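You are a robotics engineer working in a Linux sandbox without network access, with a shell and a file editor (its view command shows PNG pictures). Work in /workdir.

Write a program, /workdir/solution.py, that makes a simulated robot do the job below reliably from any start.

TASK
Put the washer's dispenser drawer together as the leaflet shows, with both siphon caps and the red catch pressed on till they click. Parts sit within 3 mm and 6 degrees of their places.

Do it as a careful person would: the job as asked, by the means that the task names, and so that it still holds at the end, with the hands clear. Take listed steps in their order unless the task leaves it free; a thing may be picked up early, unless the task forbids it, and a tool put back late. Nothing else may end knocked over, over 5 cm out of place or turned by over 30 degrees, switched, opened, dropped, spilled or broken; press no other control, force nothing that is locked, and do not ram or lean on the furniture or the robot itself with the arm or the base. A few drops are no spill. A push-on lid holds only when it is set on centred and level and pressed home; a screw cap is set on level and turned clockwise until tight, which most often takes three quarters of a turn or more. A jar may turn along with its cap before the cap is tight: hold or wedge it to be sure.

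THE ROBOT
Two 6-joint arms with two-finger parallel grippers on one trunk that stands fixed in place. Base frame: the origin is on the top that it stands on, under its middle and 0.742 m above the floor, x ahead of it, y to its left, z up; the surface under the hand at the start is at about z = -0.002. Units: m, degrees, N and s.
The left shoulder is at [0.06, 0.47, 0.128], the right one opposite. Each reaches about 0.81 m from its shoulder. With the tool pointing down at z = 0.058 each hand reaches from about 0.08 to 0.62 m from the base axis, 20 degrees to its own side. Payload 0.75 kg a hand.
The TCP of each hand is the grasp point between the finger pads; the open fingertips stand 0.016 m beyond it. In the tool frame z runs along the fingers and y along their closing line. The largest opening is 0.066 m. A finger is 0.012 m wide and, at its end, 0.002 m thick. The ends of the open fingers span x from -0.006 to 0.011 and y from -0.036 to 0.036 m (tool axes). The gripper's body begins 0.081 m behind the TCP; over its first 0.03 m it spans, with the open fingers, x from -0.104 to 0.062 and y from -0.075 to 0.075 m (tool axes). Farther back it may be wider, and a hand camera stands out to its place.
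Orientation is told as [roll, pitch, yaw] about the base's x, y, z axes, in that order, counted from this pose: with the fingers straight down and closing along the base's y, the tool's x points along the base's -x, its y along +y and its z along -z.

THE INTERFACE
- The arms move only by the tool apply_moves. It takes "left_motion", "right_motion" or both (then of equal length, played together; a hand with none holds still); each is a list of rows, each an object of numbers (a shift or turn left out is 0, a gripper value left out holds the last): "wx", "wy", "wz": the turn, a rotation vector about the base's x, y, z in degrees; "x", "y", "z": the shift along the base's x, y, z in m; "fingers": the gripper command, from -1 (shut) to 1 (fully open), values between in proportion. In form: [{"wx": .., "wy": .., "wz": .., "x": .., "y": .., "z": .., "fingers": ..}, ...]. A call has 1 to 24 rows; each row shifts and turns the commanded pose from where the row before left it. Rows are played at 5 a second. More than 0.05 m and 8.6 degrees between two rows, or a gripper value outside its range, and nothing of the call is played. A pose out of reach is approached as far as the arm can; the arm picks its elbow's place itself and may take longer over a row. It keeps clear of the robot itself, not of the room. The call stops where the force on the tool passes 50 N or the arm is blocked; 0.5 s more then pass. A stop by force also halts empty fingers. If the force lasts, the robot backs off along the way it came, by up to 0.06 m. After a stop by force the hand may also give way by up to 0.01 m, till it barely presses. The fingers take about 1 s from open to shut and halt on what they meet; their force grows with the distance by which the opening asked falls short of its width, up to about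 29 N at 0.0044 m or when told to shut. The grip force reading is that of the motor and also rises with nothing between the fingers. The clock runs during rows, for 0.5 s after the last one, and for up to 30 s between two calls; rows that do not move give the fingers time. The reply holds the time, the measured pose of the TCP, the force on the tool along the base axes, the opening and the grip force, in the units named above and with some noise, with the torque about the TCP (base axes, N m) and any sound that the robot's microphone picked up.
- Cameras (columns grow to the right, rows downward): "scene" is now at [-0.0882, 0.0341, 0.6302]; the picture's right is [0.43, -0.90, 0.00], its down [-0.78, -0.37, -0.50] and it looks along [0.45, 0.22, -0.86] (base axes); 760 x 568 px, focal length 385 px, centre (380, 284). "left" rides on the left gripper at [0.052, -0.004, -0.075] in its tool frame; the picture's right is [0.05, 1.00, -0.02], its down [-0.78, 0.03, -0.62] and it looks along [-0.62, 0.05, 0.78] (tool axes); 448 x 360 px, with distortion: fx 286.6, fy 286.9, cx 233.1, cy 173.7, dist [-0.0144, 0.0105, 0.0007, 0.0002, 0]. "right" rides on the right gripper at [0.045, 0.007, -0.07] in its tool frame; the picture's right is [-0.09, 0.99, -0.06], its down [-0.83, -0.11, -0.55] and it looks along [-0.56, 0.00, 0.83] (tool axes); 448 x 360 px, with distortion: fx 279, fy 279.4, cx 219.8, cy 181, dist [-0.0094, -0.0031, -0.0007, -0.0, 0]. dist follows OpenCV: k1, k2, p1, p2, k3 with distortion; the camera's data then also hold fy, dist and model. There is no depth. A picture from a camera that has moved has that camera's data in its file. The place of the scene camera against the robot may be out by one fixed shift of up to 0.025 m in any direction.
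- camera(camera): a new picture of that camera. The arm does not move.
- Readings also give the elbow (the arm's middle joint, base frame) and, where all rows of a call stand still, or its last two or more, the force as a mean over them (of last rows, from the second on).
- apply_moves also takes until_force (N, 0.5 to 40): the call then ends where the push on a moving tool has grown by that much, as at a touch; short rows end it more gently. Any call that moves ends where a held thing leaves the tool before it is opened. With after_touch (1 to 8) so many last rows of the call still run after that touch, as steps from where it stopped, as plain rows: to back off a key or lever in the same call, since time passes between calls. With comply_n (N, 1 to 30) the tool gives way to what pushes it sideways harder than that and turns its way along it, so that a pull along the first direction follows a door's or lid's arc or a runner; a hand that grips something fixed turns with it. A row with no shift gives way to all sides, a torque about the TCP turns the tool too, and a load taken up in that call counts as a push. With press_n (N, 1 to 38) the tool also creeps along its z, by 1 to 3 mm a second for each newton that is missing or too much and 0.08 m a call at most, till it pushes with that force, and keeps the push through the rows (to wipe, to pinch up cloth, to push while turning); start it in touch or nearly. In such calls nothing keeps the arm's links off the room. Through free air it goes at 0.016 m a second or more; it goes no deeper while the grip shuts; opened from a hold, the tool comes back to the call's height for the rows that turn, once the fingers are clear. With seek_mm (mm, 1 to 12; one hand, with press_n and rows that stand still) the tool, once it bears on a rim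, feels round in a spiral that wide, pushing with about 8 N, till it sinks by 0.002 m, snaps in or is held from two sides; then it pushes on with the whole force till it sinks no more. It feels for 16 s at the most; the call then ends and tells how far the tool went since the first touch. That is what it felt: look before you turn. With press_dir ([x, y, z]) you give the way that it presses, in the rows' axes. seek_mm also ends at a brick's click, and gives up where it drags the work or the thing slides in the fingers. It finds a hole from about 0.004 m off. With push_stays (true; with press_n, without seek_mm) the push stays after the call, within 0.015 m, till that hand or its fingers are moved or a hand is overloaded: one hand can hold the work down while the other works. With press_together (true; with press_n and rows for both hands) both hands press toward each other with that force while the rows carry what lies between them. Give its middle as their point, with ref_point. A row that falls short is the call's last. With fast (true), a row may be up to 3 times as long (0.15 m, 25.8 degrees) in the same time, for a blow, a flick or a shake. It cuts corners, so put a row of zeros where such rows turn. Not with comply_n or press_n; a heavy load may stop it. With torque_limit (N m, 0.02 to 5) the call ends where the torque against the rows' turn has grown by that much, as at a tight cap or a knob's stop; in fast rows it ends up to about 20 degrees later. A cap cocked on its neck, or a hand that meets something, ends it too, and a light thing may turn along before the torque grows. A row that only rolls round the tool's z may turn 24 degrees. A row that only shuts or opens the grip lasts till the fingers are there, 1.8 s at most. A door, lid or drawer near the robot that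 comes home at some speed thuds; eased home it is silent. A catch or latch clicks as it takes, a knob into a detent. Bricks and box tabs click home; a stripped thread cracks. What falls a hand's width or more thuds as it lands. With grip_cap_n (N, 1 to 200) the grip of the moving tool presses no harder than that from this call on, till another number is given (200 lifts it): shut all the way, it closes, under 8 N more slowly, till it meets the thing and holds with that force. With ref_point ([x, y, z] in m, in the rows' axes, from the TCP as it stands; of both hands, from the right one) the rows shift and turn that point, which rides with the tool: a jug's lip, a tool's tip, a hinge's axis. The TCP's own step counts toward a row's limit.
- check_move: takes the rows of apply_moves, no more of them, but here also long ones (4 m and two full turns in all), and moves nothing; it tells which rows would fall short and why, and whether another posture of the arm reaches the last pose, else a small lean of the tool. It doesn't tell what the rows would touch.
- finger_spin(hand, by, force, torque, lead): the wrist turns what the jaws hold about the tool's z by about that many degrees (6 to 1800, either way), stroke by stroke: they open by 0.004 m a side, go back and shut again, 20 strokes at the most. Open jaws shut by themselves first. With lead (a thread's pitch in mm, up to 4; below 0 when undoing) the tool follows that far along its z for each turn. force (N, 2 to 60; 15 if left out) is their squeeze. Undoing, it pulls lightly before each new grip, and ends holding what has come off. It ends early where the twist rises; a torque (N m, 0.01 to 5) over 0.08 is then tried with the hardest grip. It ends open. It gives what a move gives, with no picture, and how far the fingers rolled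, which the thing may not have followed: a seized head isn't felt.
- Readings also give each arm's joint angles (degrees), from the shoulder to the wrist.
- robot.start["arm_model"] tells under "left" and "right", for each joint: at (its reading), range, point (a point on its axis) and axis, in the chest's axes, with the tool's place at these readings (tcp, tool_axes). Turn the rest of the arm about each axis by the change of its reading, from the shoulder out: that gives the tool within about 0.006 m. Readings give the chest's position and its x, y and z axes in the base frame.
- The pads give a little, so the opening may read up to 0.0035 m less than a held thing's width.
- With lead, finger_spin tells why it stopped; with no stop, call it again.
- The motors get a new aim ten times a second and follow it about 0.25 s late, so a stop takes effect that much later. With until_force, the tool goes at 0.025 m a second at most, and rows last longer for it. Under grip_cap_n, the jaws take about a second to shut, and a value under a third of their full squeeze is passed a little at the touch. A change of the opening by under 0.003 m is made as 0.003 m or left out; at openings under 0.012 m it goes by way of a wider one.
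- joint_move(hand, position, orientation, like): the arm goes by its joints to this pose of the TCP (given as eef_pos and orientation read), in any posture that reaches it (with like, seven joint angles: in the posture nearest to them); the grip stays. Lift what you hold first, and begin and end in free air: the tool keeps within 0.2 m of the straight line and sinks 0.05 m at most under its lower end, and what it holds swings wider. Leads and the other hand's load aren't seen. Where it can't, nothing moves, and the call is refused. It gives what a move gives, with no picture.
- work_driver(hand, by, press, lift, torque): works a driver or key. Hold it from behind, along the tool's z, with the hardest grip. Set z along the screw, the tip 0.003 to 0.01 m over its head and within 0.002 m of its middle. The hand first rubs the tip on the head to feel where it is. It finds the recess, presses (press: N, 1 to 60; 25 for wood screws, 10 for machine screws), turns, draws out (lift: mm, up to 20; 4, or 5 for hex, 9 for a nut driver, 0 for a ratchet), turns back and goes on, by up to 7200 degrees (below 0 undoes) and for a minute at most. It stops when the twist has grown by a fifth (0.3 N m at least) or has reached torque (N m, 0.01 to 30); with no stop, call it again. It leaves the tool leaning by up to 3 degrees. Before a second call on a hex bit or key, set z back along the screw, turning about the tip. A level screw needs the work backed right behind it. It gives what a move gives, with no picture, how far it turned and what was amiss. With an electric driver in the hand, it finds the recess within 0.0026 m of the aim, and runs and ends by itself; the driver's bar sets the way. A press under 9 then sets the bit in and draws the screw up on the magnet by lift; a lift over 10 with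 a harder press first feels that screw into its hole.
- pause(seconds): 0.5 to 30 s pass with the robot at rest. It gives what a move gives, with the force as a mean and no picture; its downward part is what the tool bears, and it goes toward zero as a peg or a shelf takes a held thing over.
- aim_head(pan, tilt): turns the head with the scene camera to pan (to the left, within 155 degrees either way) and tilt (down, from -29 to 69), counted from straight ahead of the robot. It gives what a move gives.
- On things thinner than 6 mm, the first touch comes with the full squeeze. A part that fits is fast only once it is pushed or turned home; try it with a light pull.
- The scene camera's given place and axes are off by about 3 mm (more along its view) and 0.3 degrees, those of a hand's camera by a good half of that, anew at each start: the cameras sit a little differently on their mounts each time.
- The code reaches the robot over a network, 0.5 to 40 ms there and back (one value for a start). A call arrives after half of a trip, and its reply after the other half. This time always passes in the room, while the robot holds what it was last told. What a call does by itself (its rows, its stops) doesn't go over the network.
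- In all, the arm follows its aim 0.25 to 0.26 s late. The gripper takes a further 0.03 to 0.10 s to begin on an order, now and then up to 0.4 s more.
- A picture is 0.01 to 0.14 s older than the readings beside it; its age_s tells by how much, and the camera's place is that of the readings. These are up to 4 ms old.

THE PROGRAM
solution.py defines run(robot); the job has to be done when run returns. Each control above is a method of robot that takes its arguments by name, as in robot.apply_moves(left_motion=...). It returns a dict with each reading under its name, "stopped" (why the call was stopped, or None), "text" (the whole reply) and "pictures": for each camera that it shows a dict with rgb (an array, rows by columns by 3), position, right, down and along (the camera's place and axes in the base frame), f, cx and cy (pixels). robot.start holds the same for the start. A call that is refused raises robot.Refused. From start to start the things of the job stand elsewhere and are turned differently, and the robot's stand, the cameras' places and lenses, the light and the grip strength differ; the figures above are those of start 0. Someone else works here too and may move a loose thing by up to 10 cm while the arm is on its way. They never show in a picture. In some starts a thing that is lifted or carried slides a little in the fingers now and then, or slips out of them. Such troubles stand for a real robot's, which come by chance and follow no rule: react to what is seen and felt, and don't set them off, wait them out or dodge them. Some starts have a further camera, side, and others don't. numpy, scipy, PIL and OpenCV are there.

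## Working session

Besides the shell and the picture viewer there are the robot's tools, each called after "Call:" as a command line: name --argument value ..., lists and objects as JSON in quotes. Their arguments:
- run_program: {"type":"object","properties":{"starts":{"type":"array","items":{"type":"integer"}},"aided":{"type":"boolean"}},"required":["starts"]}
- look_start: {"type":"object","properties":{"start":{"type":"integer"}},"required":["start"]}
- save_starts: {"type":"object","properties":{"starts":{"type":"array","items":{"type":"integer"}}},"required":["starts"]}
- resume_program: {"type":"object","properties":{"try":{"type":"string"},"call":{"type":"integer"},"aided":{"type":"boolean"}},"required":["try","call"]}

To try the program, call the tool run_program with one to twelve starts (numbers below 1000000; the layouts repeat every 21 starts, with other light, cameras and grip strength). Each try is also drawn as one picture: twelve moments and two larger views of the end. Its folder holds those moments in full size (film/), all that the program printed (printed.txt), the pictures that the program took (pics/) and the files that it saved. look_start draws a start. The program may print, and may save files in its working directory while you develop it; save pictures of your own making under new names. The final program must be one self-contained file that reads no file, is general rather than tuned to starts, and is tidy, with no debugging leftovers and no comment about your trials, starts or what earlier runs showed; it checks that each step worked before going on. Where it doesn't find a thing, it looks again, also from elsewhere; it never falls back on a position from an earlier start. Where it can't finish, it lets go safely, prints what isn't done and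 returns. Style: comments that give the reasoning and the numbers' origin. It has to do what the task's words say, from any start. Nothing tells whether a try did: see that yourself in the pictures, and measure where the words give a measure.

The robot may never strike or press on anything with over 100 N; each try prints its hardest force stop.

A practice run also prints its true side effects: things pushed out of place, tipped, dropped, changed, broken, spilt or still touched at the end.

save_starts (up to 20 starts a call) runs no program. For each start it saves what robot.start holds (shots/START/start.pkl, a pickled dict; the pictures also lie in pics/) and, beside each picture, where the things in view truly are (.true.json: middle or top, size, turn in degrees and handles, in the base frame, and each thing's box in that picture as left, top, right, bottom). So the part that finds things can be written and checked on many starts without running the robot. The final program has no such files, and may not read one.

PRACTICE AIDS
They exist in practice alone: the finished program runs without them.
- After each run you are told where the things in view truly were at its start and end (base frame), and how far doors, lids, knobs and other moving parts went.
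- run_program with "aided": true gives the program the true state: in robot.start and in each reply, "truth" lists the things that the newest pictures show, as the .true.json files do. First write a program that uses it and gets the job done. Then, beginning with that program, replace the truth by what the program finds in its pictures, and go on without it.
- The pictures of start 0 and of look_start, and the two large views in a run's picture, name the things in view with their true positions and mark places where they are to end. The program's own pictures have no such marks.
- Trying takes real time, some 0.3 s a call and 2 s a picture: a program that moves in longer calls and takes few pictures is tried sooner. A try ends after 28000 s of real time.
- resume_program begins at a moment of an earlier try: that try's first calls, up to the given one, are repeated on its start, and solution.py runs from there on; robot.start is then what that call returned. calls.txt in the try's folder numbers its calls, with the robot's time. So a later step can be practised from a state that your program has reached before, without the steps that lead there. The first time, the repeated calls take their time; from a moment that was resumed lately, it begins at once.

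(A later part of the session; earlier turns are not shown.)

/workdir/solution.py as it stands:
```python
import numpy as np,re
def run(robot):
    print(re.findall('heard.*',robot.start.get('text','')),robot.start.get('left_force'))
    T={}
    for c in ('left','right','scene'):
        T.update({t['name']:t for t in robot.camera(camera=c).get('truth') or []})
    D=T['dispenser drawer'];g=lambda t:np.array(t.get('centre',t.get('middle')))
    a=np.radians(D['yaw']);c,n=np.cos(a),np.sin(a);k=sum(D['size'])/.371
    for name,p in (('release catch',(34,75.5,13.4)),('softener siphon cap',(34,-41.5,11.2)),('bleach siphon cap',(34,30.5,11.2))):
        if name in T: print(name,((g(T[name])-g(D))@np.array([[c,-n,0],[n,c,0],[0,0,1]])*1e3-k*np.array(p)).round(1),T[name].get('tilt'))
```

View /workdir/tmp/c439.png

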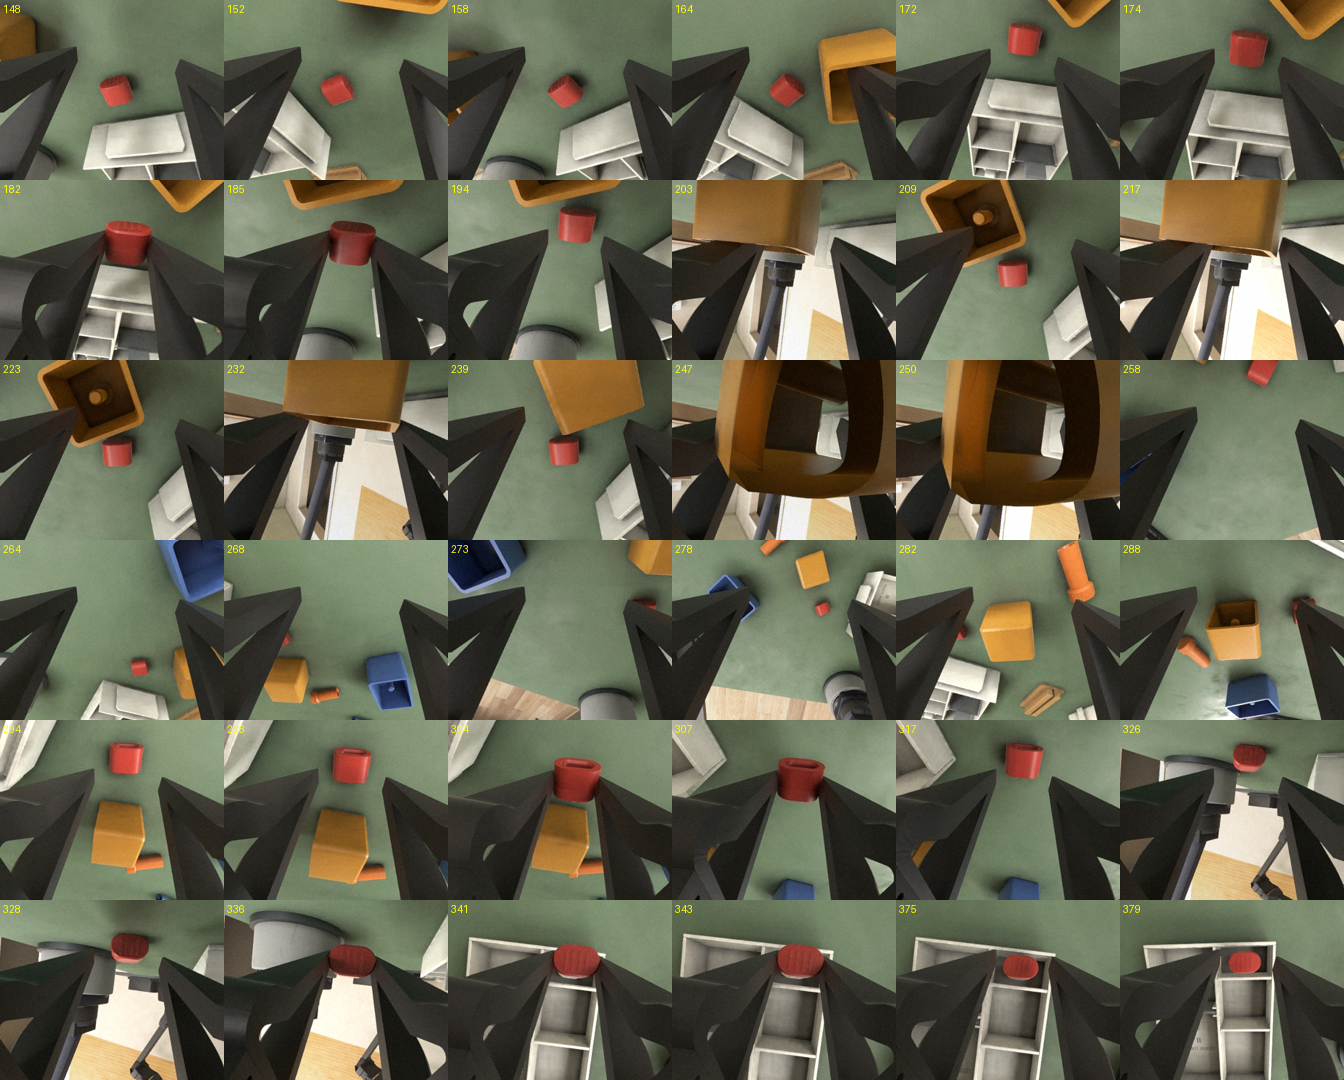

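```bash
cd /workdir && cat build.sh && ./build.sh && cmp solution.py final_037.py && wc -l src/* && grep -nE "^class |^def |^    def " solution.py | awk -F'[:(]' '{printf "%s:%s; ", $1, $2}' | sed 's/    def / ./g; s/def //g'
```

```text
#!/bin/bash
cd /workdir; cat src/*.py $@ > solution.py; python -m py_compile solution.py && wc -l solution.py
2436 solution.py
   197 src/a_geom.py
   120 src/b_shape.py
   117 src/c_models.py
   197 src/d_picture.py
   195 src/e_arm.py
   114 src/f_view.py
   466 src/g_world.py
   136 src/h_space.py
   307 src/i_plan.py
    86 src/j_place.py
   501 src/k_task.py
  2436 total
35:unit; 40:turn; 45:turn_vector; 49:turn_x; 54:turn_y; 59:turn_z; 64:pose; 72:inverse; 76:apply; 80:shifted; 84:nudged; 89:difference; 94:heading; 98:wrapped; 102:cross_matrix; 106:lever; 111:twice; 115:spread_of; 124:read_pose; 133:class Chain; 145: .__init__; 152: .from_reading; 155: .elbow; 158: .frames; 170: .tool; 173: .jacobian; 177: .joints; 195: .room; 204:block; 227:rod; 231:hull_of; 244:ray_span; 253:class Shape; 256: .__init__; 280: ._sample; 297: .holds; 304: .blocks; 336:class Model; 341: .__init__; 348: .alike; 357: .resting; 364:drawer_model; 380:insert_model; 386:cap_model; 423:finger_solids; 427:hand_solids; 431:fingertip_model; 441:pixels_at; 447:class Picture; 448: .__init__; 459: .project; 470: .hide; 476: .shows; 481: .slopes; 495:class Outline; 503: .__init__; 541: .response; 552: .best_shift; 561: .matches; 574:class Fit; 586: .__init__; 618:search_fit; 638:class Trouble; 642:class Impossible; 651:class Arm; 664: .__init__; 678: ._infer_command; 683: ._read; 691: .base; 695: .mount; 698: .tool; 701: .joints_for; 705: .strain; 716: ._lag; 726: ._terms; 729: ._learn; 742: ._call; 748: ._play; 760: ._rows; 770: .refusals; 779: .reaches; 785: .follow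; 799: .line; 810: .move; 815: .miss; 819: .push; 825: .fingers; 838:cells_of; 842:ramp; 846:class View; 849: .__init__; 857: .camera; 861: .colours; 891: .from_above; 898: .covered; 903: .within; 908: .guesses; 950:class Thing; 953: .__init__; 962: .in_room; 966:class World; 976: .__init__; 991: .__getitem__; 994: .put; 1007: .loosen; 1014: .load_of; 1018: .lose; 1025: .held_by; 1028: .middle; 1031: .drift; 1039: .sight; 1050: .expect; 1065: .correct; 1079: .find_fingers; 1088: .placed; 1091: .corners; 1094: .in_front; 1114: .fit; 1123: .refit; 1153: .track; 1173: .askew; 1179: .lies_flat; 1182: .rivals; 1197: .weigh_ends; 1221: .mark_shows; 1226: .mouth_shows; 1243: .stripe_shows; 1255: .slot_shows; 1271: .find; 1301: .find_fallen; 1336: .reconsider; 1347: .find_on; 1362: .note_bare; 1365: .unknown_heights; 1382: .picture; 1385: .look; 1413:skin; 1425:hand_points; 1430:class Space; 1436: .__init__; 1452: .add_arm; 1459: ._raise; 1465: .heights; 1473: .gap; 1478: .crowding; 1485:joint_line; 1495:drawn_in; 1507:route; 1509: .gap; 1531:viewpoints; 1549:class Grip; 1553: .__init__; 1558: .tool; 1562: .as_held; 1568: .opening; 1572:class Scoop; 1580: .tool; 1584: .opening; 1597:grips; 1602:class Step; 1608: .__init__; 1677:raising; 1688:class Planner; 1689: .__init__; 1693: .has_room; 1697: .cost; 1714: .blind; 1718: .options; 1737: .endings; 1740: .stops; 1759: .plan; 1788: .plan_raising; 1820: .plan_set_down; 1829:plan_slide; 1837: .effort; 1856:class Descent; 1859: .__init__; 1865: .look; 1871: .aim; 1874: .miss; 1877: .centre; 1891: .feel_in; 1908: .sink; 1928:bear_down; 1948:class Job; 1949: .__init__; 1964: .clear_for; 1969: .go; 1973: .park; 1982: .space_for; 1990: .travel; 2023: .view_of; 2039: .post_onlooker; 2061: .survey; 2079: .identify; 2096: .locate; 2115: .take_stock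; 2140: .inspect; 2168: .confirm; 2178: .seat_of; 2181: .at_seat; 2186: .snapped; 2189: .choose; 2210: .grasp; 2239: .pick; 2255: .release; 2262: .slide_drawer; 2275: .stand_up; 2286: .set_down; 2299: .insert; 2335: .press; 2365: .advance; 2398: .finish; 2411:persist; 2422:run; 
```

```bash
cd /workdir && cat src/h_space.py src/i_plan.py; sed -n 405,438p solution.py
```

```text
# ----------------------------------------------------------------------------------------
# Free space and routes
# ----------------------------------------------------------------------------------------

def skin(corners, spacing):
    """Points along all the lines between a small solid's corners."""
    points = np.vstack([np.linspace(a, b, int(np.linalg.norm(b - a) / spacing) + 2)
                        for a, b in itertools.combinations(corners, 2)])
    kept = np.unique((points / spacing).round(), axis=0, return_index=True)[1]
    return np.vstack([corners, points[kept]])


FINGER_SKIN = np.vstack([skin(FINGER_END, 6 * MM), skin(FINGER_ROOT[8:], 15 * MM)])
BODY_SKIN = np.vstack([skin(box, 18 * MM) for box in HAND_BODY])


def hand_points(arm, width):
    camera = block(10, 10, (-17, 3)) * MM + arm.bracket[:3, 3]
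    return np.vstack(finger_solids(width, [FINGER_SKIN]) + [BODY_SKIN, camera])


class Space:
    """A height map of the table and what stands on it, but for the things `without`."""

    # The head's post leans back from the base frame's origin.
    POST_FOOT, POST_WAY, POST_RADIUS = np.array([0, 0, 0.12]), unit([-0.3, 0, 1]), 0.028

    def __init__(self, world, without=()):
        self.top = world.unknown_heights() + np.float32(world.table)
        self.top[MAP_XY[..., 1] < RIGHT_LIMIT] = 1
        stands = [((0, 0), 0.055, 0.075), ((0, 0), 0.037, 0.135)]
        stands += [(arm.chain.shoulder[:2], 0.065, 0.16) for arm in world.arms]
        for place, radius, height in stands:
            self._raise(rod(radius / MM, (0, height / MM)) * MM + np.r_[place, 0], [])
        for arm in world.arms:  # the robot keeps its hands out of this box round an arm's foot
            self._raise(block(104, 104, (0, 85)) * MM + arm.chain.shoulder * [1, 1, 0], [])
        for thing in world.things:
            if thing.pose is not None and thing.holder is None and thing not in without:
                for solid in thing.model.shape.parts:
                    corners = [apply(thing.pose, part * world.scale) for part in solid]
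                    self._raise(corners[0], corners[1:] if thing.pose[2, 2] > 0.99 else [])
        self._grown = {}

    def add_arm(self, arm, load):
        """Count another arm's hand and forearm, and the corners of its load, as obstacles."""
        elbow, wrist = arm.chain.frames(arm.q)[1][2:4]
        forearm = np.vstack([joint + block(30, 30, 30) * MM for joint in (elbow, wrist)])
        for corners in [apply(arm.tool(), box) for box in HAND_BODY] + [forearm] + load:
            self._raise(corners, [])

    def _raise(self, corners, hollows):
        layer = np.full_like(self.top, -1)
        for part, height in [(corners, corners[:, 2].max())] + [(h, h[:, 2].min()) for h in hollows]:
            cv2.fillConvexPoly(layer, cv2.convexHull(cells_of(part)), float(height))
        np.maximum(self.top, layer, self.top)

    def heights(self, points, margin):
        """The highest thing within `margin` of each point, seen from above."""
        if margin not in self._grown:
            disc = cv2.getStructuringElement(cv2.MORPH_ELLIPSE, (2 * round(margin / CELL) + 1,) * 2)
            self._grown[margin] = cv2.dilate(self.top, disc)
        cells = cells_of(points).clip(0, MAP_SIZE - 1)
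        return self._grown[margin][cells[:, 1], cells[:, 0]]

    def gap(self, points, margin):
        """The least height of points over everything that is within `margin` beside them."""
        post = np.linalg.norm(np.cross(points - self.POST_FOOT, self.POST_WAY), axis=1).min()
        return min((points[:, 2] - self.heights(points, margin)).min(), post - self.POST_RADIUS)

    def crowding(self, arm, q):
        """A cost for a forearm (30 mm in radius) beside something tall. The margin is wide because
        the map gives the leaflet's upright side edges a slope."""
        forearm = np.linspace(*arm.chain.frames(q)[1][2:4], 12) - 0.03 * UP
        return 3 * ramp((self.heights(forearm, 0.1).clip(0, LEAFLET_HEIGHT) - forearm[:, 2]).max(), 0, 0.06)


def joint_line(arm, a, b, step):
    """Joint readings from a to b, about `step` of the tool's way apart and slower at both ends."""
    poses = [arm.chain.tool(q) for q in np.linspace(a, b, 7)]
    ways = np.array([difference(T, U) for T, U in zip(poses[1:], poses)])
    rows = max(np.linalg.norm(ways[:, :3], axis=1).sum() / step,
               np.linalg.norm(ways[:, 3:], axis=1).sum() / (6 * DEG), np.abs(b - a).max() / (7 * DEG))
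    t = np.linspace(0, 1, int(rows) + 3)[1:]
    return list(a + np.outer(t - 0.06 * np.sin(2 * math.pi * t), b - a))


def drawn_in(arm, q, rise, reach):
    """The posture with the wrist higher and at most `reach` from the shoulder."""
    T, points, _ = arm.chain.frames(q)
    wrist = points[3] + rise * UP - arm.chain.shoulder
    out = np.linalg.norm(wrist[:2])
    wrist[:2] *= min(1, math.sqrt(max(reach ** 2 - wrist[2] ** 2, 0.2 ** 2)) / out)
    result = arm.chain.joints(shifted(T, arm.chain.shoulder + wrist - points[3]), q)
    if result is None:
        return q
    return result if arm.strain(result) < 3 else np.r_[result[:3], q[3:]]


def route(arm, goal, space, points, step):
    """The lowest of a few arched ways to `goal` that keeps these points of the tool clear."""
    def gap(q):
        return space.gap(apply(arm.tool(q), points), 16 * MM)

    wanted = min(22 * MM, gap(arm.q) - 2 * MM, gap(goal) - 2 * MM)
    tight = []
    for rise, reach in [(0, 1), (0.04, 0.59), (0.1, 0.58), (0.1, 0.45), (0.2, 0.5), (0.12, 0.3)]:
        stops = [arm.q, goal]
        if rise:
            stops[1:1] = [drawn_in(arm, q, rise, reach) for q in stops]
        path = [q for a, b in zip(stops, stops[1:]) for q in joint_line(arm, a, b, step)]
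        least = min(map(gap, path + list((np.array(path[1:]) + path[:-1]) / 2)))
        if least >= wanted and not any(arm.refusals(path)):
            return path
        if min(wanted, 0) - 0.01 < least < wanted:
            tight.append((least, path))
    for _, path in sorted(tight, key=lambda option: -option[0]):
        if not any(arm.refusals(path)):
            return path
    arm.barred.append(goal)
    raise Trouble("there is no clear way for the %s arm" % arm.hand)


def viewpoints(arm, space, target, distance, tilts):
    """Clear postures, with their costs, from which the hand's camera looks at a point.

    The camera is aimed some 35 degrees off the fingers, so a tilt of 35 looks straight down.
    """
    mount, points = arm.mount(), hand_points(arm, OPEN)
    for yaw, (rank, tilt) in itertools.product(range(0, 360, 20), enumerate(tilts)):
        rotation = turn_z(yaw * DEG) @ FINGERS_DOWN @ turn_y(tilt * DEG)
        T = pose(rotation, target - rotation @ (mount[:3, 3] + mount[:3, 2] * distance))
        q = arm.joints_for(T)
        if arm.strain(q) < 5 and space.gap(apply(T, points), 16 * MM) > 18 * MM:
            yield arm.strain(q) + space.crowding(arm, q) + 0.6 * rank + 0.3 * np.abs(q - arm.q).max(), q


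# ----------------------------------------------------------------------------------------
# The leaflet's steps, and choosing a hand and a grip for each
# ----------------------------------------------------------------------------------------

class Grip:
    """The pads pinch `width` mm at `point` of a part. They close along the y axis of `frame`, a
    rotation of the part's axes; the hand leans by `lean` degrees about that line, camera side up."""

    def __init__(self, point, width, frame, lean, cost, deeper):
        self.point, self.width, self.cost = np.array(point) * MM, width * MM, cost
        self.rotation = frame @ FINGERS_DOWN @ turn_y(lean * DEG)
        self.pad = PAD - [0, 0, deeper * MM]

    def tool(self, scale, back=0.0):
        """The tool's pose in the part's frame, with `back` still to go."""
        return pose(self.rotation, self.point * scale - self.rotation @ (self.pad + back * UP))

    def as_held(self, held):
        """This grip as it has turned out, with the part at `held` in the tool's frame."""
        grip = copy.copy(self)
        grip.rotation, grip.point, grip.pad = held[:3, :3].T, np.zeros(3), held[:3, 3]
        return grip

    def opening(self, scale, spare):
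        return min(OPEN, self.width * scale + spare)


class Scoop(Grip):
    """On its back the fascia rests on its guides, with 7 mm of air under its top edge. One
    fingertip of the open hand slides in there, as flat as the finger rail lets the hand lie. It
    lifts that edge till the fascia slopes as the fingers do, and only then the jaws shut."""

    SLOPE, EDGE, HEEL = 40 * DEG, np.array([0, 5.6, 67]) * MM, np.array([0, 12.8, 0]) * MM
    SPARE = 22 * MM

    def tool(self, scale, back=0.0):
        square = shifted(super().tool(scale), -self.EDGE * scale - [0, self.SPARE / 2, 0])
        return pose(turn_x(self.SLOPE), self.EDGE * scale + back * turn_x(20 * DEG) @ UP) @ square

    def opening(self, scale, spare):
        return super().opening(scale, self.SPARE if spare == PICK_SPARE else spare)


# Leans with their costs. A part that stands is taken from above, leaning only for reach. One
# that lies has to turn by a right angle: about half of it at the table and half at its seat.
FROM_ABOVE = [(0, 0), (12, 0.3), (-12, 0.3), (24, 1), (-24, 1.2), (34, 2)]
ASLANT = [(40, 0), (45, 0.2), (35, 0.2), (-45, 2), (-50, 2)]
# These only serve to move or turn a part on the table.
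CROSSWISE = [(90, 0), (-90, 0), (70, 1), (-70, 1), (110, 1), (-110, 1), (135, 2), (-135, 2)]
ALONG_X, ALONG_Y, ALONG_Z = turn_z(90 * DEG), np.eye(3), turn_x(-90 * DEG)


def grips(point, width, frames, leans, cost=0.0, deeper=0.0):
    return [Grip(point, width, frame, lean, cost + extra, deeper)
            for frame in frames for lean, extra in leans]


class Step:
    """A part and its seat on its `ground`, the height over the seat at which it meets the rim, and
    how closely it has to be placed there along each axis (all in mm). A part that the hand's own
    camera sees badly is `watched` by the other hand's. One that `sidles` comes down that far
    beside its seat and feels its way in from there."""

    def __init__(self, name, ground, seat, mouth, play, all_grips,
                 clicks=False, watched=False, sidles=(0, 0, 0)):
        self.name, self.ground, self.grips = name, ground, all_grips
        self.seat, self.mouth, self.play = np.array(seat) * MM, mouth * MM, np.array(play) * MM
        self.clicks, self.watched, self.sidles = clicks, watched, np.array(sidles) * MM


# Each grip is as deep as the walls round the seat let the fingertips go. The gate is taken
# across its tab: the jaws then centre it where its slot is tightest, and the camera sees its face.
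GATE_LEANS = [(-12, 0), (-24, 0.2), (0, 1), (-34, 1.6), (12, 3), (24, 4), (34, 5)]
GATE_GRIPS = (grips((0, 0, 42), 28, [ALONG_X], GATE_LEANS)
              + grips((0, 0, 42), 8, [ALONG_Y], FROM_ABOVE, 5)
              + grips((0, 0, 43), 28, [ALONG_X], ASLANT + CROSSWISE, 3, deeper=-4))
CATCH_GRIPS = (grips((0, 0, 12), 28, [ALONG_X], ASLANT + FROM_ABOVE + CROSSWISE, deeper=-0.5)
               + grips((0, 0, 11), 22, [ALONG_Z, ALONG_Z @ REVERSED], FROM_ABOVE, 2))
INSERT_GRIPS = (grips((0, 0, 39.5), 52.4, [ALONG_X], FROM_ABOVE)
                + grips((0, 0, 42), 52.4, [ALONG_X], FROM_ABOVE, 0.5)
                + grips((0, 0, 41), 52.4, [ALONG_X], ASLANT + CROSSWISE, 3))
# One that has fallen over between walls is lifted out by its foot or by the side that is uppermost.
ON_ITS_SIDE = turn_y(90 * DEG) @ ALONG_X
INSERT_GRIPS += (grips((0, 0, 7), 52.4, [turn_x(math.pi) @ ALONG_X], FROM_ABOVE, 6)
                 + grips((22, 0, 23), 46, [ON_ITS_SIDE, ON_ITS_SIDE @ REVERSED], FROM_ABOVE, 6))
BLEACH_GRIPS = INSERT_GRIPS + grips((0, 24.6, 39), 3.2, [ALONG_Y, REVERSED], FROM_ABOVE + ASLANT, 6)
SOFTENER_GRIPS = INSERT_GRIPS + grips((0, 39.6, 39), 3.2, [ALONG_Y, REVERSED], FROM_ABOVE + ASLANT, 6)
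CAP_GRIPS = (grips((0, 0, 48), 23, [ALONG_Y], ASLANT + FROM_ABOVE, deeper=2.5)
             + grips((0, 0, 29), 18, [ALONG_Y], CROSSWISE, deeper=2)
             + grips((0, 0, 27), 54, [ALONG_Z, ALONG_Z @ REVERSED], [(0, 0)], 4))
# A leaning fingertip's corner reaches lower, and has to stay above the bridge on the fascia's back.
FASCIA_GRIPS = [Grip((0, -1.35, 58.5 + abs(lean) / 12), 13.9, frame, lean, cost, 0)
                for frame in (ALONG_Y, REVERSED) for lean, cost in FROM_ABOVE]
# A fascia that has fallen over is stood up by its top edge or, if it lies on its face, by a guide.
# Where no hand can do that, it is first moved by its handle, a guide or the bridge between those.
RAISING_GRIPS = [Scoop((0, -1.35, 64.2 + abs(lean) / 11), 13.9, frame, lean, abs(lean) / 6, 0)
                 for frame in (ALONG_Y, REVERSED) for lean in (0, 10, -10)]
RAISING_GRIPS += [Grip((x, 12.5, 34), 13.3, frame, lean, 0, 0) for x in (-37.3, 37.3)
                  for frame, lean in ((ALONG_X, 45), (ALONG_X @ REVERSED, -45))]
FLAT_HOLDS = [((0, -13.2, 20), 8, ALONG_Z.T), ((0, 10.7, 47.7), 5.5, ALONG_Z),
              ((-37.3, 10.7, 28), 13.3, ALONG_Z @ ALONG_X), ((37.3, 10.7, 28), 13.3, ALONG_Z @ ALONG_X)]
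FLAT_GRIPS = [Grip(point, width, frame @ side, lean, cost + abs(point[0]) / 10, -abs(lean) / 15)
              for point, width, frame in FLAT_HOLDS for side in (ALONG_Y, REVERSED)
              for lean, cost in FROM_ABOVE]
DRAWER_GRIPS = (grips((-62.5, -15, 29), 3, [ALONG_X, ALONG_X @ REVERSED], FROM_ABOVE)
                + grips((-28, 92, 29), 3, [ALONG_Y, REVERSED], FROM_ABOVE, 0.5))

# The order is the leaflet's. Seats and rims follow from the measures in drawer_model, and the play
# is what those measures leave between each part and its seat (9 where it doesn't matter).
STEPS = [
    Step("gate", "drawer", (-28.5, 23.5, 4), 32, (0.5, 0.7, 9), GATE_GRIPS, watched=True),
    Step("catch", "drawer", (34, 75.5, 30.5), 11, (0.7, 0.7, 9), CATCH_GRIPS, clicks=True),
    Step("bleach insert", "drawer", (34, 30.5, 4), 32, (0.9, 0.9, 9), BLEACH_GRIPS),
    Step("softener insert", "drawer", (34, -41.5, 4), 52, (0.9, 0.9, 9), SOFTENER_GRIPS),
    Step("bleach cap", "bleach insert", (0, 0, 8), 28, (0.8, 0.8, 9), CAP_GRIPS,
         clicks=True, watched=True),
    Step("softener cap", "softener insert", (0, 0, 8), 28, (0.8, 0.8, 9), CAP_GRIPS,
         clicks=True, watched=True),
    # The fascia's guides drop between a plate and the taller front wall, with 0.6 mm to spare.
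    Step("fascia", "drawer", (0, -99.8, 3), 48, (0.5, 1.5, 2), FASCIA_GRIPS,
         watched=True, sidles=(0, -3.5, 0)),
]
SLIDE = Step("drawer", None, (0, 0, 0), 0, 0, DRAWER_GRIPS)

# An arm takes a part, turned by `twin`, with a grip. `goal` is the twin of the part to put on
# its seat or, for a stop on the way, its pose on the table; there is none for standing it up.
Carry = collections.namedtuple("Carry", "arm grip twin goal is_stop")

PICK_SPARE, DROP_SPARE = 16 * MM, 8 * MM  # how much wider than the part the jaws open
STOP_COST = 5  # in the units of Arm.strain, where 4 is a joint close to its limit


def raising(world, grip, T):
    """The poses of a fascia that lay at T, and of the tool, from the jaws' shutting till it stands."""
    if isinstance(grip, Scoop):
        heel = grip.HEEL * world.scale
        T = T @ pose(turn_x(grip.SLOPE), heel) @ pose(None, -heel)
    middle, facing = apply(T, FASCIA.shape.middle * world.scale), turn_z(heading(T[:3, 0]))
    for tilt in np.linspace(math.atan2(T[2, 1], T[2, 2]), 0, 7):
        U = FASCIA.resting(facing @ turn_x(tilt), middle, world.table, world.scale)
        yield U, U @ Grip.tool(grip, world.scale)


class Planner:
    def __init__(self, world, step, without=()):
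        self.world, self.step, self.thing = world, step, world[step.name]
        self.space = Space(world, [self.thing, *without])

    def has_room(self, T, margin=12 * MM):
        points = apply(T, self.thing.model.shape.points * self.world.scale)
        return self.space.heights(points, margin).max() < self.world.table + MM

    def cost(self, arm, poses, opening, play=math.inf):
        """The cost of passing through these tool poses, if they have to be met within `play`."""
        cost = max(arm.strain(arm.joints_for(T)) for T in poses)
        if cost < math.inf:
            # With the elbow bent by less than 70 degrees, the arm begins to move in jerks.
            cost += 0.2 * MM / play * max(70 - arm.joints_for(poses[1])[2] / DEG, 0)
            cost += self.space.crowding(arm, arm.joints_for(poses[-1]))
            points = hand_points(arm, opening)
            in_front = points[:, 2] > -15 * MM  # the fingertips have to pass closer than the rest
            for T in poses:
                tips, rest = apply(T, points[in_front]), apply(T, points[~in_front])
                if self.space.gap(tips, 0) < 0.5 * MM or self.space.gap(rest, 4 * MM) < 4 * MM:
                    return math.inf
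                cost += 0.7 * (self.space.gap(tips, 4 * MM) < 0.5 * MM)
                cost += 0.7 * (self.space.gap(rest, 16 * MM) < 8 * MM)
        return cost

    def blind(self, arm, tool, point):
        """Whether something hides a point from the camera of a hand at that pose."""
        return self.space.gap(np.linspace((tool @ arm.mount())[:3, 3], point, 30), 0) < 0

    def options(self, T, picking, rise, among=None, play=math.inf):
        """For each (arm, grip) that works on the part at T: its cost and the part's best twin."""
        scale, result = self.world.scale, {}
        for arm, grip in among or itertools.product(self.world.arms, self.step.grips):
            opening = grip.opening(scale, PICK_SPARE if picking else DROP_SPARE)
            for twin in self.thing.model.twins:
                tool = T @ twin @ grip.tool(scale)
                # A round part would roll from between jaws that aren't level.
                if (abs(tool[2, 1]) < 0.14 or len(self.thing.model.twins) <= 4) and tool[2, 2] < -0.45:
                    approach = T @ twin @ grip.tool(scale, 0.045)
                    poses = [tool, shifted(tool, rise * UP)] + [approach] * picking
                    cost = self.cost(arm, poses, opening, play) + grip.cost / 2
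                    if picking and cost < math.inf:
                        cost += 1.5 * self.thing.failures[arm, grip]
                        cost += 1.5 * self.blind(arm, approach, tool[:3, 3])
                    if cost < result.get((arm, grip), [math.inf])[0]:
                        result[arm, grip] = cost, twin
        return result

    def endings(self, seat, among=None):
        return self.options(seat, False, self.step.mouth + 0.025, among, self.step.play.min())

    def stops(self, arms, places=20):
        """Poses, with their costs, in which the part could rest within easy reach of these arms."""
        world, model = self.world, self.thing.model
        room = cv2.distanceTransform(np.uint8(self.space.top < world.table + MM), cv2.DIST_L2, 5) * CELL
        room -= np.sort(model.shape.high - model.shape.low)[0] / 2
        cost = 8 * np.maximum(0.06 - room, 0) + 100 * ((room < 0.014) | (MAP_XY[..., 0] < 0.08))
        cost += 2 * np.linalg.norm(MAP_XY - world.middle(self.thing)[:2], axis=2)
        for arm in world.arms:
            reach = np.linalg.norm(MAP_XY - arm.chain.shoulder[:2], axis=2)
            cost += 100 * (reach < 0.2) + 40 * (reach - 0.36) ** 2 * (arm in arms)
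        for _ in range(places):
            at = np.unravel_index(cost.argmin(), cost.shape)
            for rank, rest in enumerate(model.rests if cost[at] < 100 else ()):
                for yaw in range(0, 360 // len(model.twins) if abs(rest[2, 2]) > 0.9 else 360, 30):
                    T = model.resting(turn_z(yaw * DEG) @ rest, MAP_XY[at], world.table, world.scale)
                    if self.has_room(T):
                        yield cost[at] + rank, T
            cost[np.linalg.norm(MAP_XY - MAP_XY[at], axis=2) < 0.035] = 100

    def plan(self, seat, held=None, direct=True):
        """The cheapest next carry towards the seat, for a part at rest or already `held` in a grip.

        A stop on the table lets the other hand take over, or the same one with another grip.
        """
        thing = self.thing
        picks = {(thing.holder, held): (0, None)} if held else self.options(thing.pose, True, 0.035)
        if not picks:
            return self.plan_raising() if thing.model is FASCIA else None
        least, best = math.inf, None
        for key, (cost, twin) in self.endings(seat, picks).items() if direct else ():
            if picks[key][0] + cost < least:
                least, best = picks[key][0] + cost, Carry(*key, picks[key][1], twin, False)
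        ends = self.endings(seat) if least > STOP_COST else {}
        if not ends:
            return best
        first, last = (min(choice, key=lambda key: choice[key][0]) for choice in (picks, ends))
        for stop_cost, stop in self.stops({first[0], last[0]}):
            if STOP_COST + stop_cost + picks[first][0] + ends[last][0] < least:
                drops = self.options(stop, False, 0.035, picks)
                again = self.options(stop, True, 0.035, ends) if drops else {}
                if again:
                    key = min(drops, key=lambda key: picks[key][0] + drops[key][0])
                    cost = STOP_COST + stop_cost + picks[key][0] + drops[key][0] \
                        + min(again[other][0] + ends[other][0] for other in again)
                    if cost < least:
                        least, best = cost, Carry(*key, picks[key][1], stop @ drops[key][1], True)
        return best

    def plan_raising(self):
        """For a fascia that lies: a grip that stands it up, or a carry to where there is one."""
        world, here = self.world, self.thing.pose

        def smooth(arm, tools):
            return np.abs(np.diff([arm.joints_for(T) for T in tools], axis=0)).max() < 45 * DEG

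        def best_at(T):
            result = (math.inf, None)
            for arm, grip in itertools.product(world.arms, RAISING_GRIPS):
                if isinstance(grip, Scoop) == (T[2, 1] < 0):
                    tools = [T @ grip.tool(world.scale, back) for back in (0.045, 0)]
                    tools += [tool for _, tool in raising(world, grip, T)]
                    cost = grip.cost + self.cost(arm, tools, grip.opening(world.scale, PICK_SPARE))
                    cost += 3 * self.thing.failures[arm, grip] * (T is here)
                    if cost < result[0] and smooth(arm, tools):
                        result = cost, Carry(arm, grip, np.eye(4), None, False)
            return result

        least, best = best_at(here) if world.lies_flat(self.thing) else (math.inf, None)
        picks = self.options(here, True, 0.035, list(itertools.product(world.arms, FLAT_GRIPS)))
        first = min(picks, key=lambda key: picks[key][0], default=None)
        for stop_cost, stop in self.stops({first[0]}, 60) if picks else ():
            if STOP_COST + stop_cost + picks[first][0] < least:
                drops = self.options(stop, False, 0.035, picks)
                if drops:
                    key = min(drops, key=lambda key: picks[key][0] + drops[key][0])
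                    cost = STOP_COST + stop_cost + picks[key][0] + drops[key][0] + best_at(stop)[0]
                    if cost < least:
                        least, best = cost, Carry(*key, np.eye(4), stop, True)
        return best

    def plan_set_down(self, held):
        """Any carry that leaves the held part at rest on the table."""
        key = (self.thing.holder, held)
        for _, stop in self.stops({key[0]}):
            for _, twin in self.options(stop, False, 0.035, [key]).values():
                return Carry(*key, None, stop @ twin, True)
        return None


def plan_slide(world, step, seat, home):
    """Where a seat is hard to reach: a slide of the drawer that makes it much easier.

    The drawer stays within 35 mm and 20 degrees of `home`, so it still counts as in its place.
    """
    drawer = world["drawer"]
    placer, mover = (Planner(world, each, world.load_of(drawer)) for each in (step, SLIDE))

    def effort(T):
        endings = placer.endings(T @ inverse(drawer.pose) @ seat)
        return min((cost for cost, _ in endings.values()), default=math.inf)

    least, best = effort(drawer.pose) - 4, None
    picks = mover.options(drawer.pose, True, 0.035) if least > 0 else {}
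    for way, yaw in itertools.product(range(0, 360, 30), (0, -10, 10, -20, 20)) if picks else ():
        T = nudged(home, np.r_[turn_z(way * DEG)[0] * 0.035, 0, 0, yaw * DEG])
        cost = effort(T) + abs(yaw) / 50 if mover.has_room(T) else math.inf
        for key, (extra, _) in mover.options(T, False, 0.035, picks).items() if cost < least else ():
            if cost + (picks[key][0] + extra) / 2 < least:
                least, best = cost + (picks[key][0] + extra) / 2, Carry(*key, np.eye(4), T, True)
    return best
                [block(44, (5.6, 12.8), (45, 50.5))]],
               3, "white", 0.4, 1, [np.eye(3), turn_x(-90 * DEG), turn_x(95 * DEG)], faint=0.5)
# Two edges lie in shadow right beside a bright one, which they would be mistaken for: the
# underside of the gate's tab and, seen edge-on, the front of the fascia's handle.
GATE.shape.length[(GATE.shape.normals[..., 2].min(1) < -0.9) & (GATE.shape.points[:, 2] > 30 * MM)] *= 0.1
FASCIA.shape.length[FASCIA.shape.points[:, 1] < -13 * MM] *= 0.01

# A finger in the tool's frame with the jaws shut: a wedge that thins towards its tip.
FINGER_END = np.array([(x, y, 16.5) for x in (-0.5, 9.5) for y in (0, 1.6)] + [
    (-19.4, 5.2, -35.5), (19.5, 5.2, -35.5), (-14, 18.7, -21.5), (16.9, 18.7, -21.5)]) * MM
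FINGER_ROOT = np.vstack([block((-14, 17), (4, 19), (-62, -21.5)),
                         block((-19, 20), (5, 45), (-62, -50))]) * MM
# The finger rail, the big camera on the -x side, and the gripper's motor up to the wrist.
HAND_BODY = [block(16, 75, (-100, -72)) * MM, block((-100, -50), 28, (-135, -96)) * MM,
             block((-60, 35), 35, (-230, -95)) * MM]
PAD = np.array([4.5, 0, 12]) * MM  # the middle of what the fingertips pinch


def finger_solids(width, parts=(FINGER_END, FINGER_ROOT)):
    return [(part + [0, width / 2, 0]) * [1, side, 1] for side in (1, -1) for part in parts]


def hand_solids(width):
    return finger_solids(width) + HAND_BODY


def fingertip_model(width):
    model = Model([[part / MM] for part in finger_solids(width, [FINGER_END])], 2, "black", 0.1)
    model.shape.length *= np.where(model.shape.points[:, 2] > -8 * MM, 1, 0.05)
    return model


# ----------------------------------------------------------------------------------------
# Pictures, and fitting a model's edges to them
```

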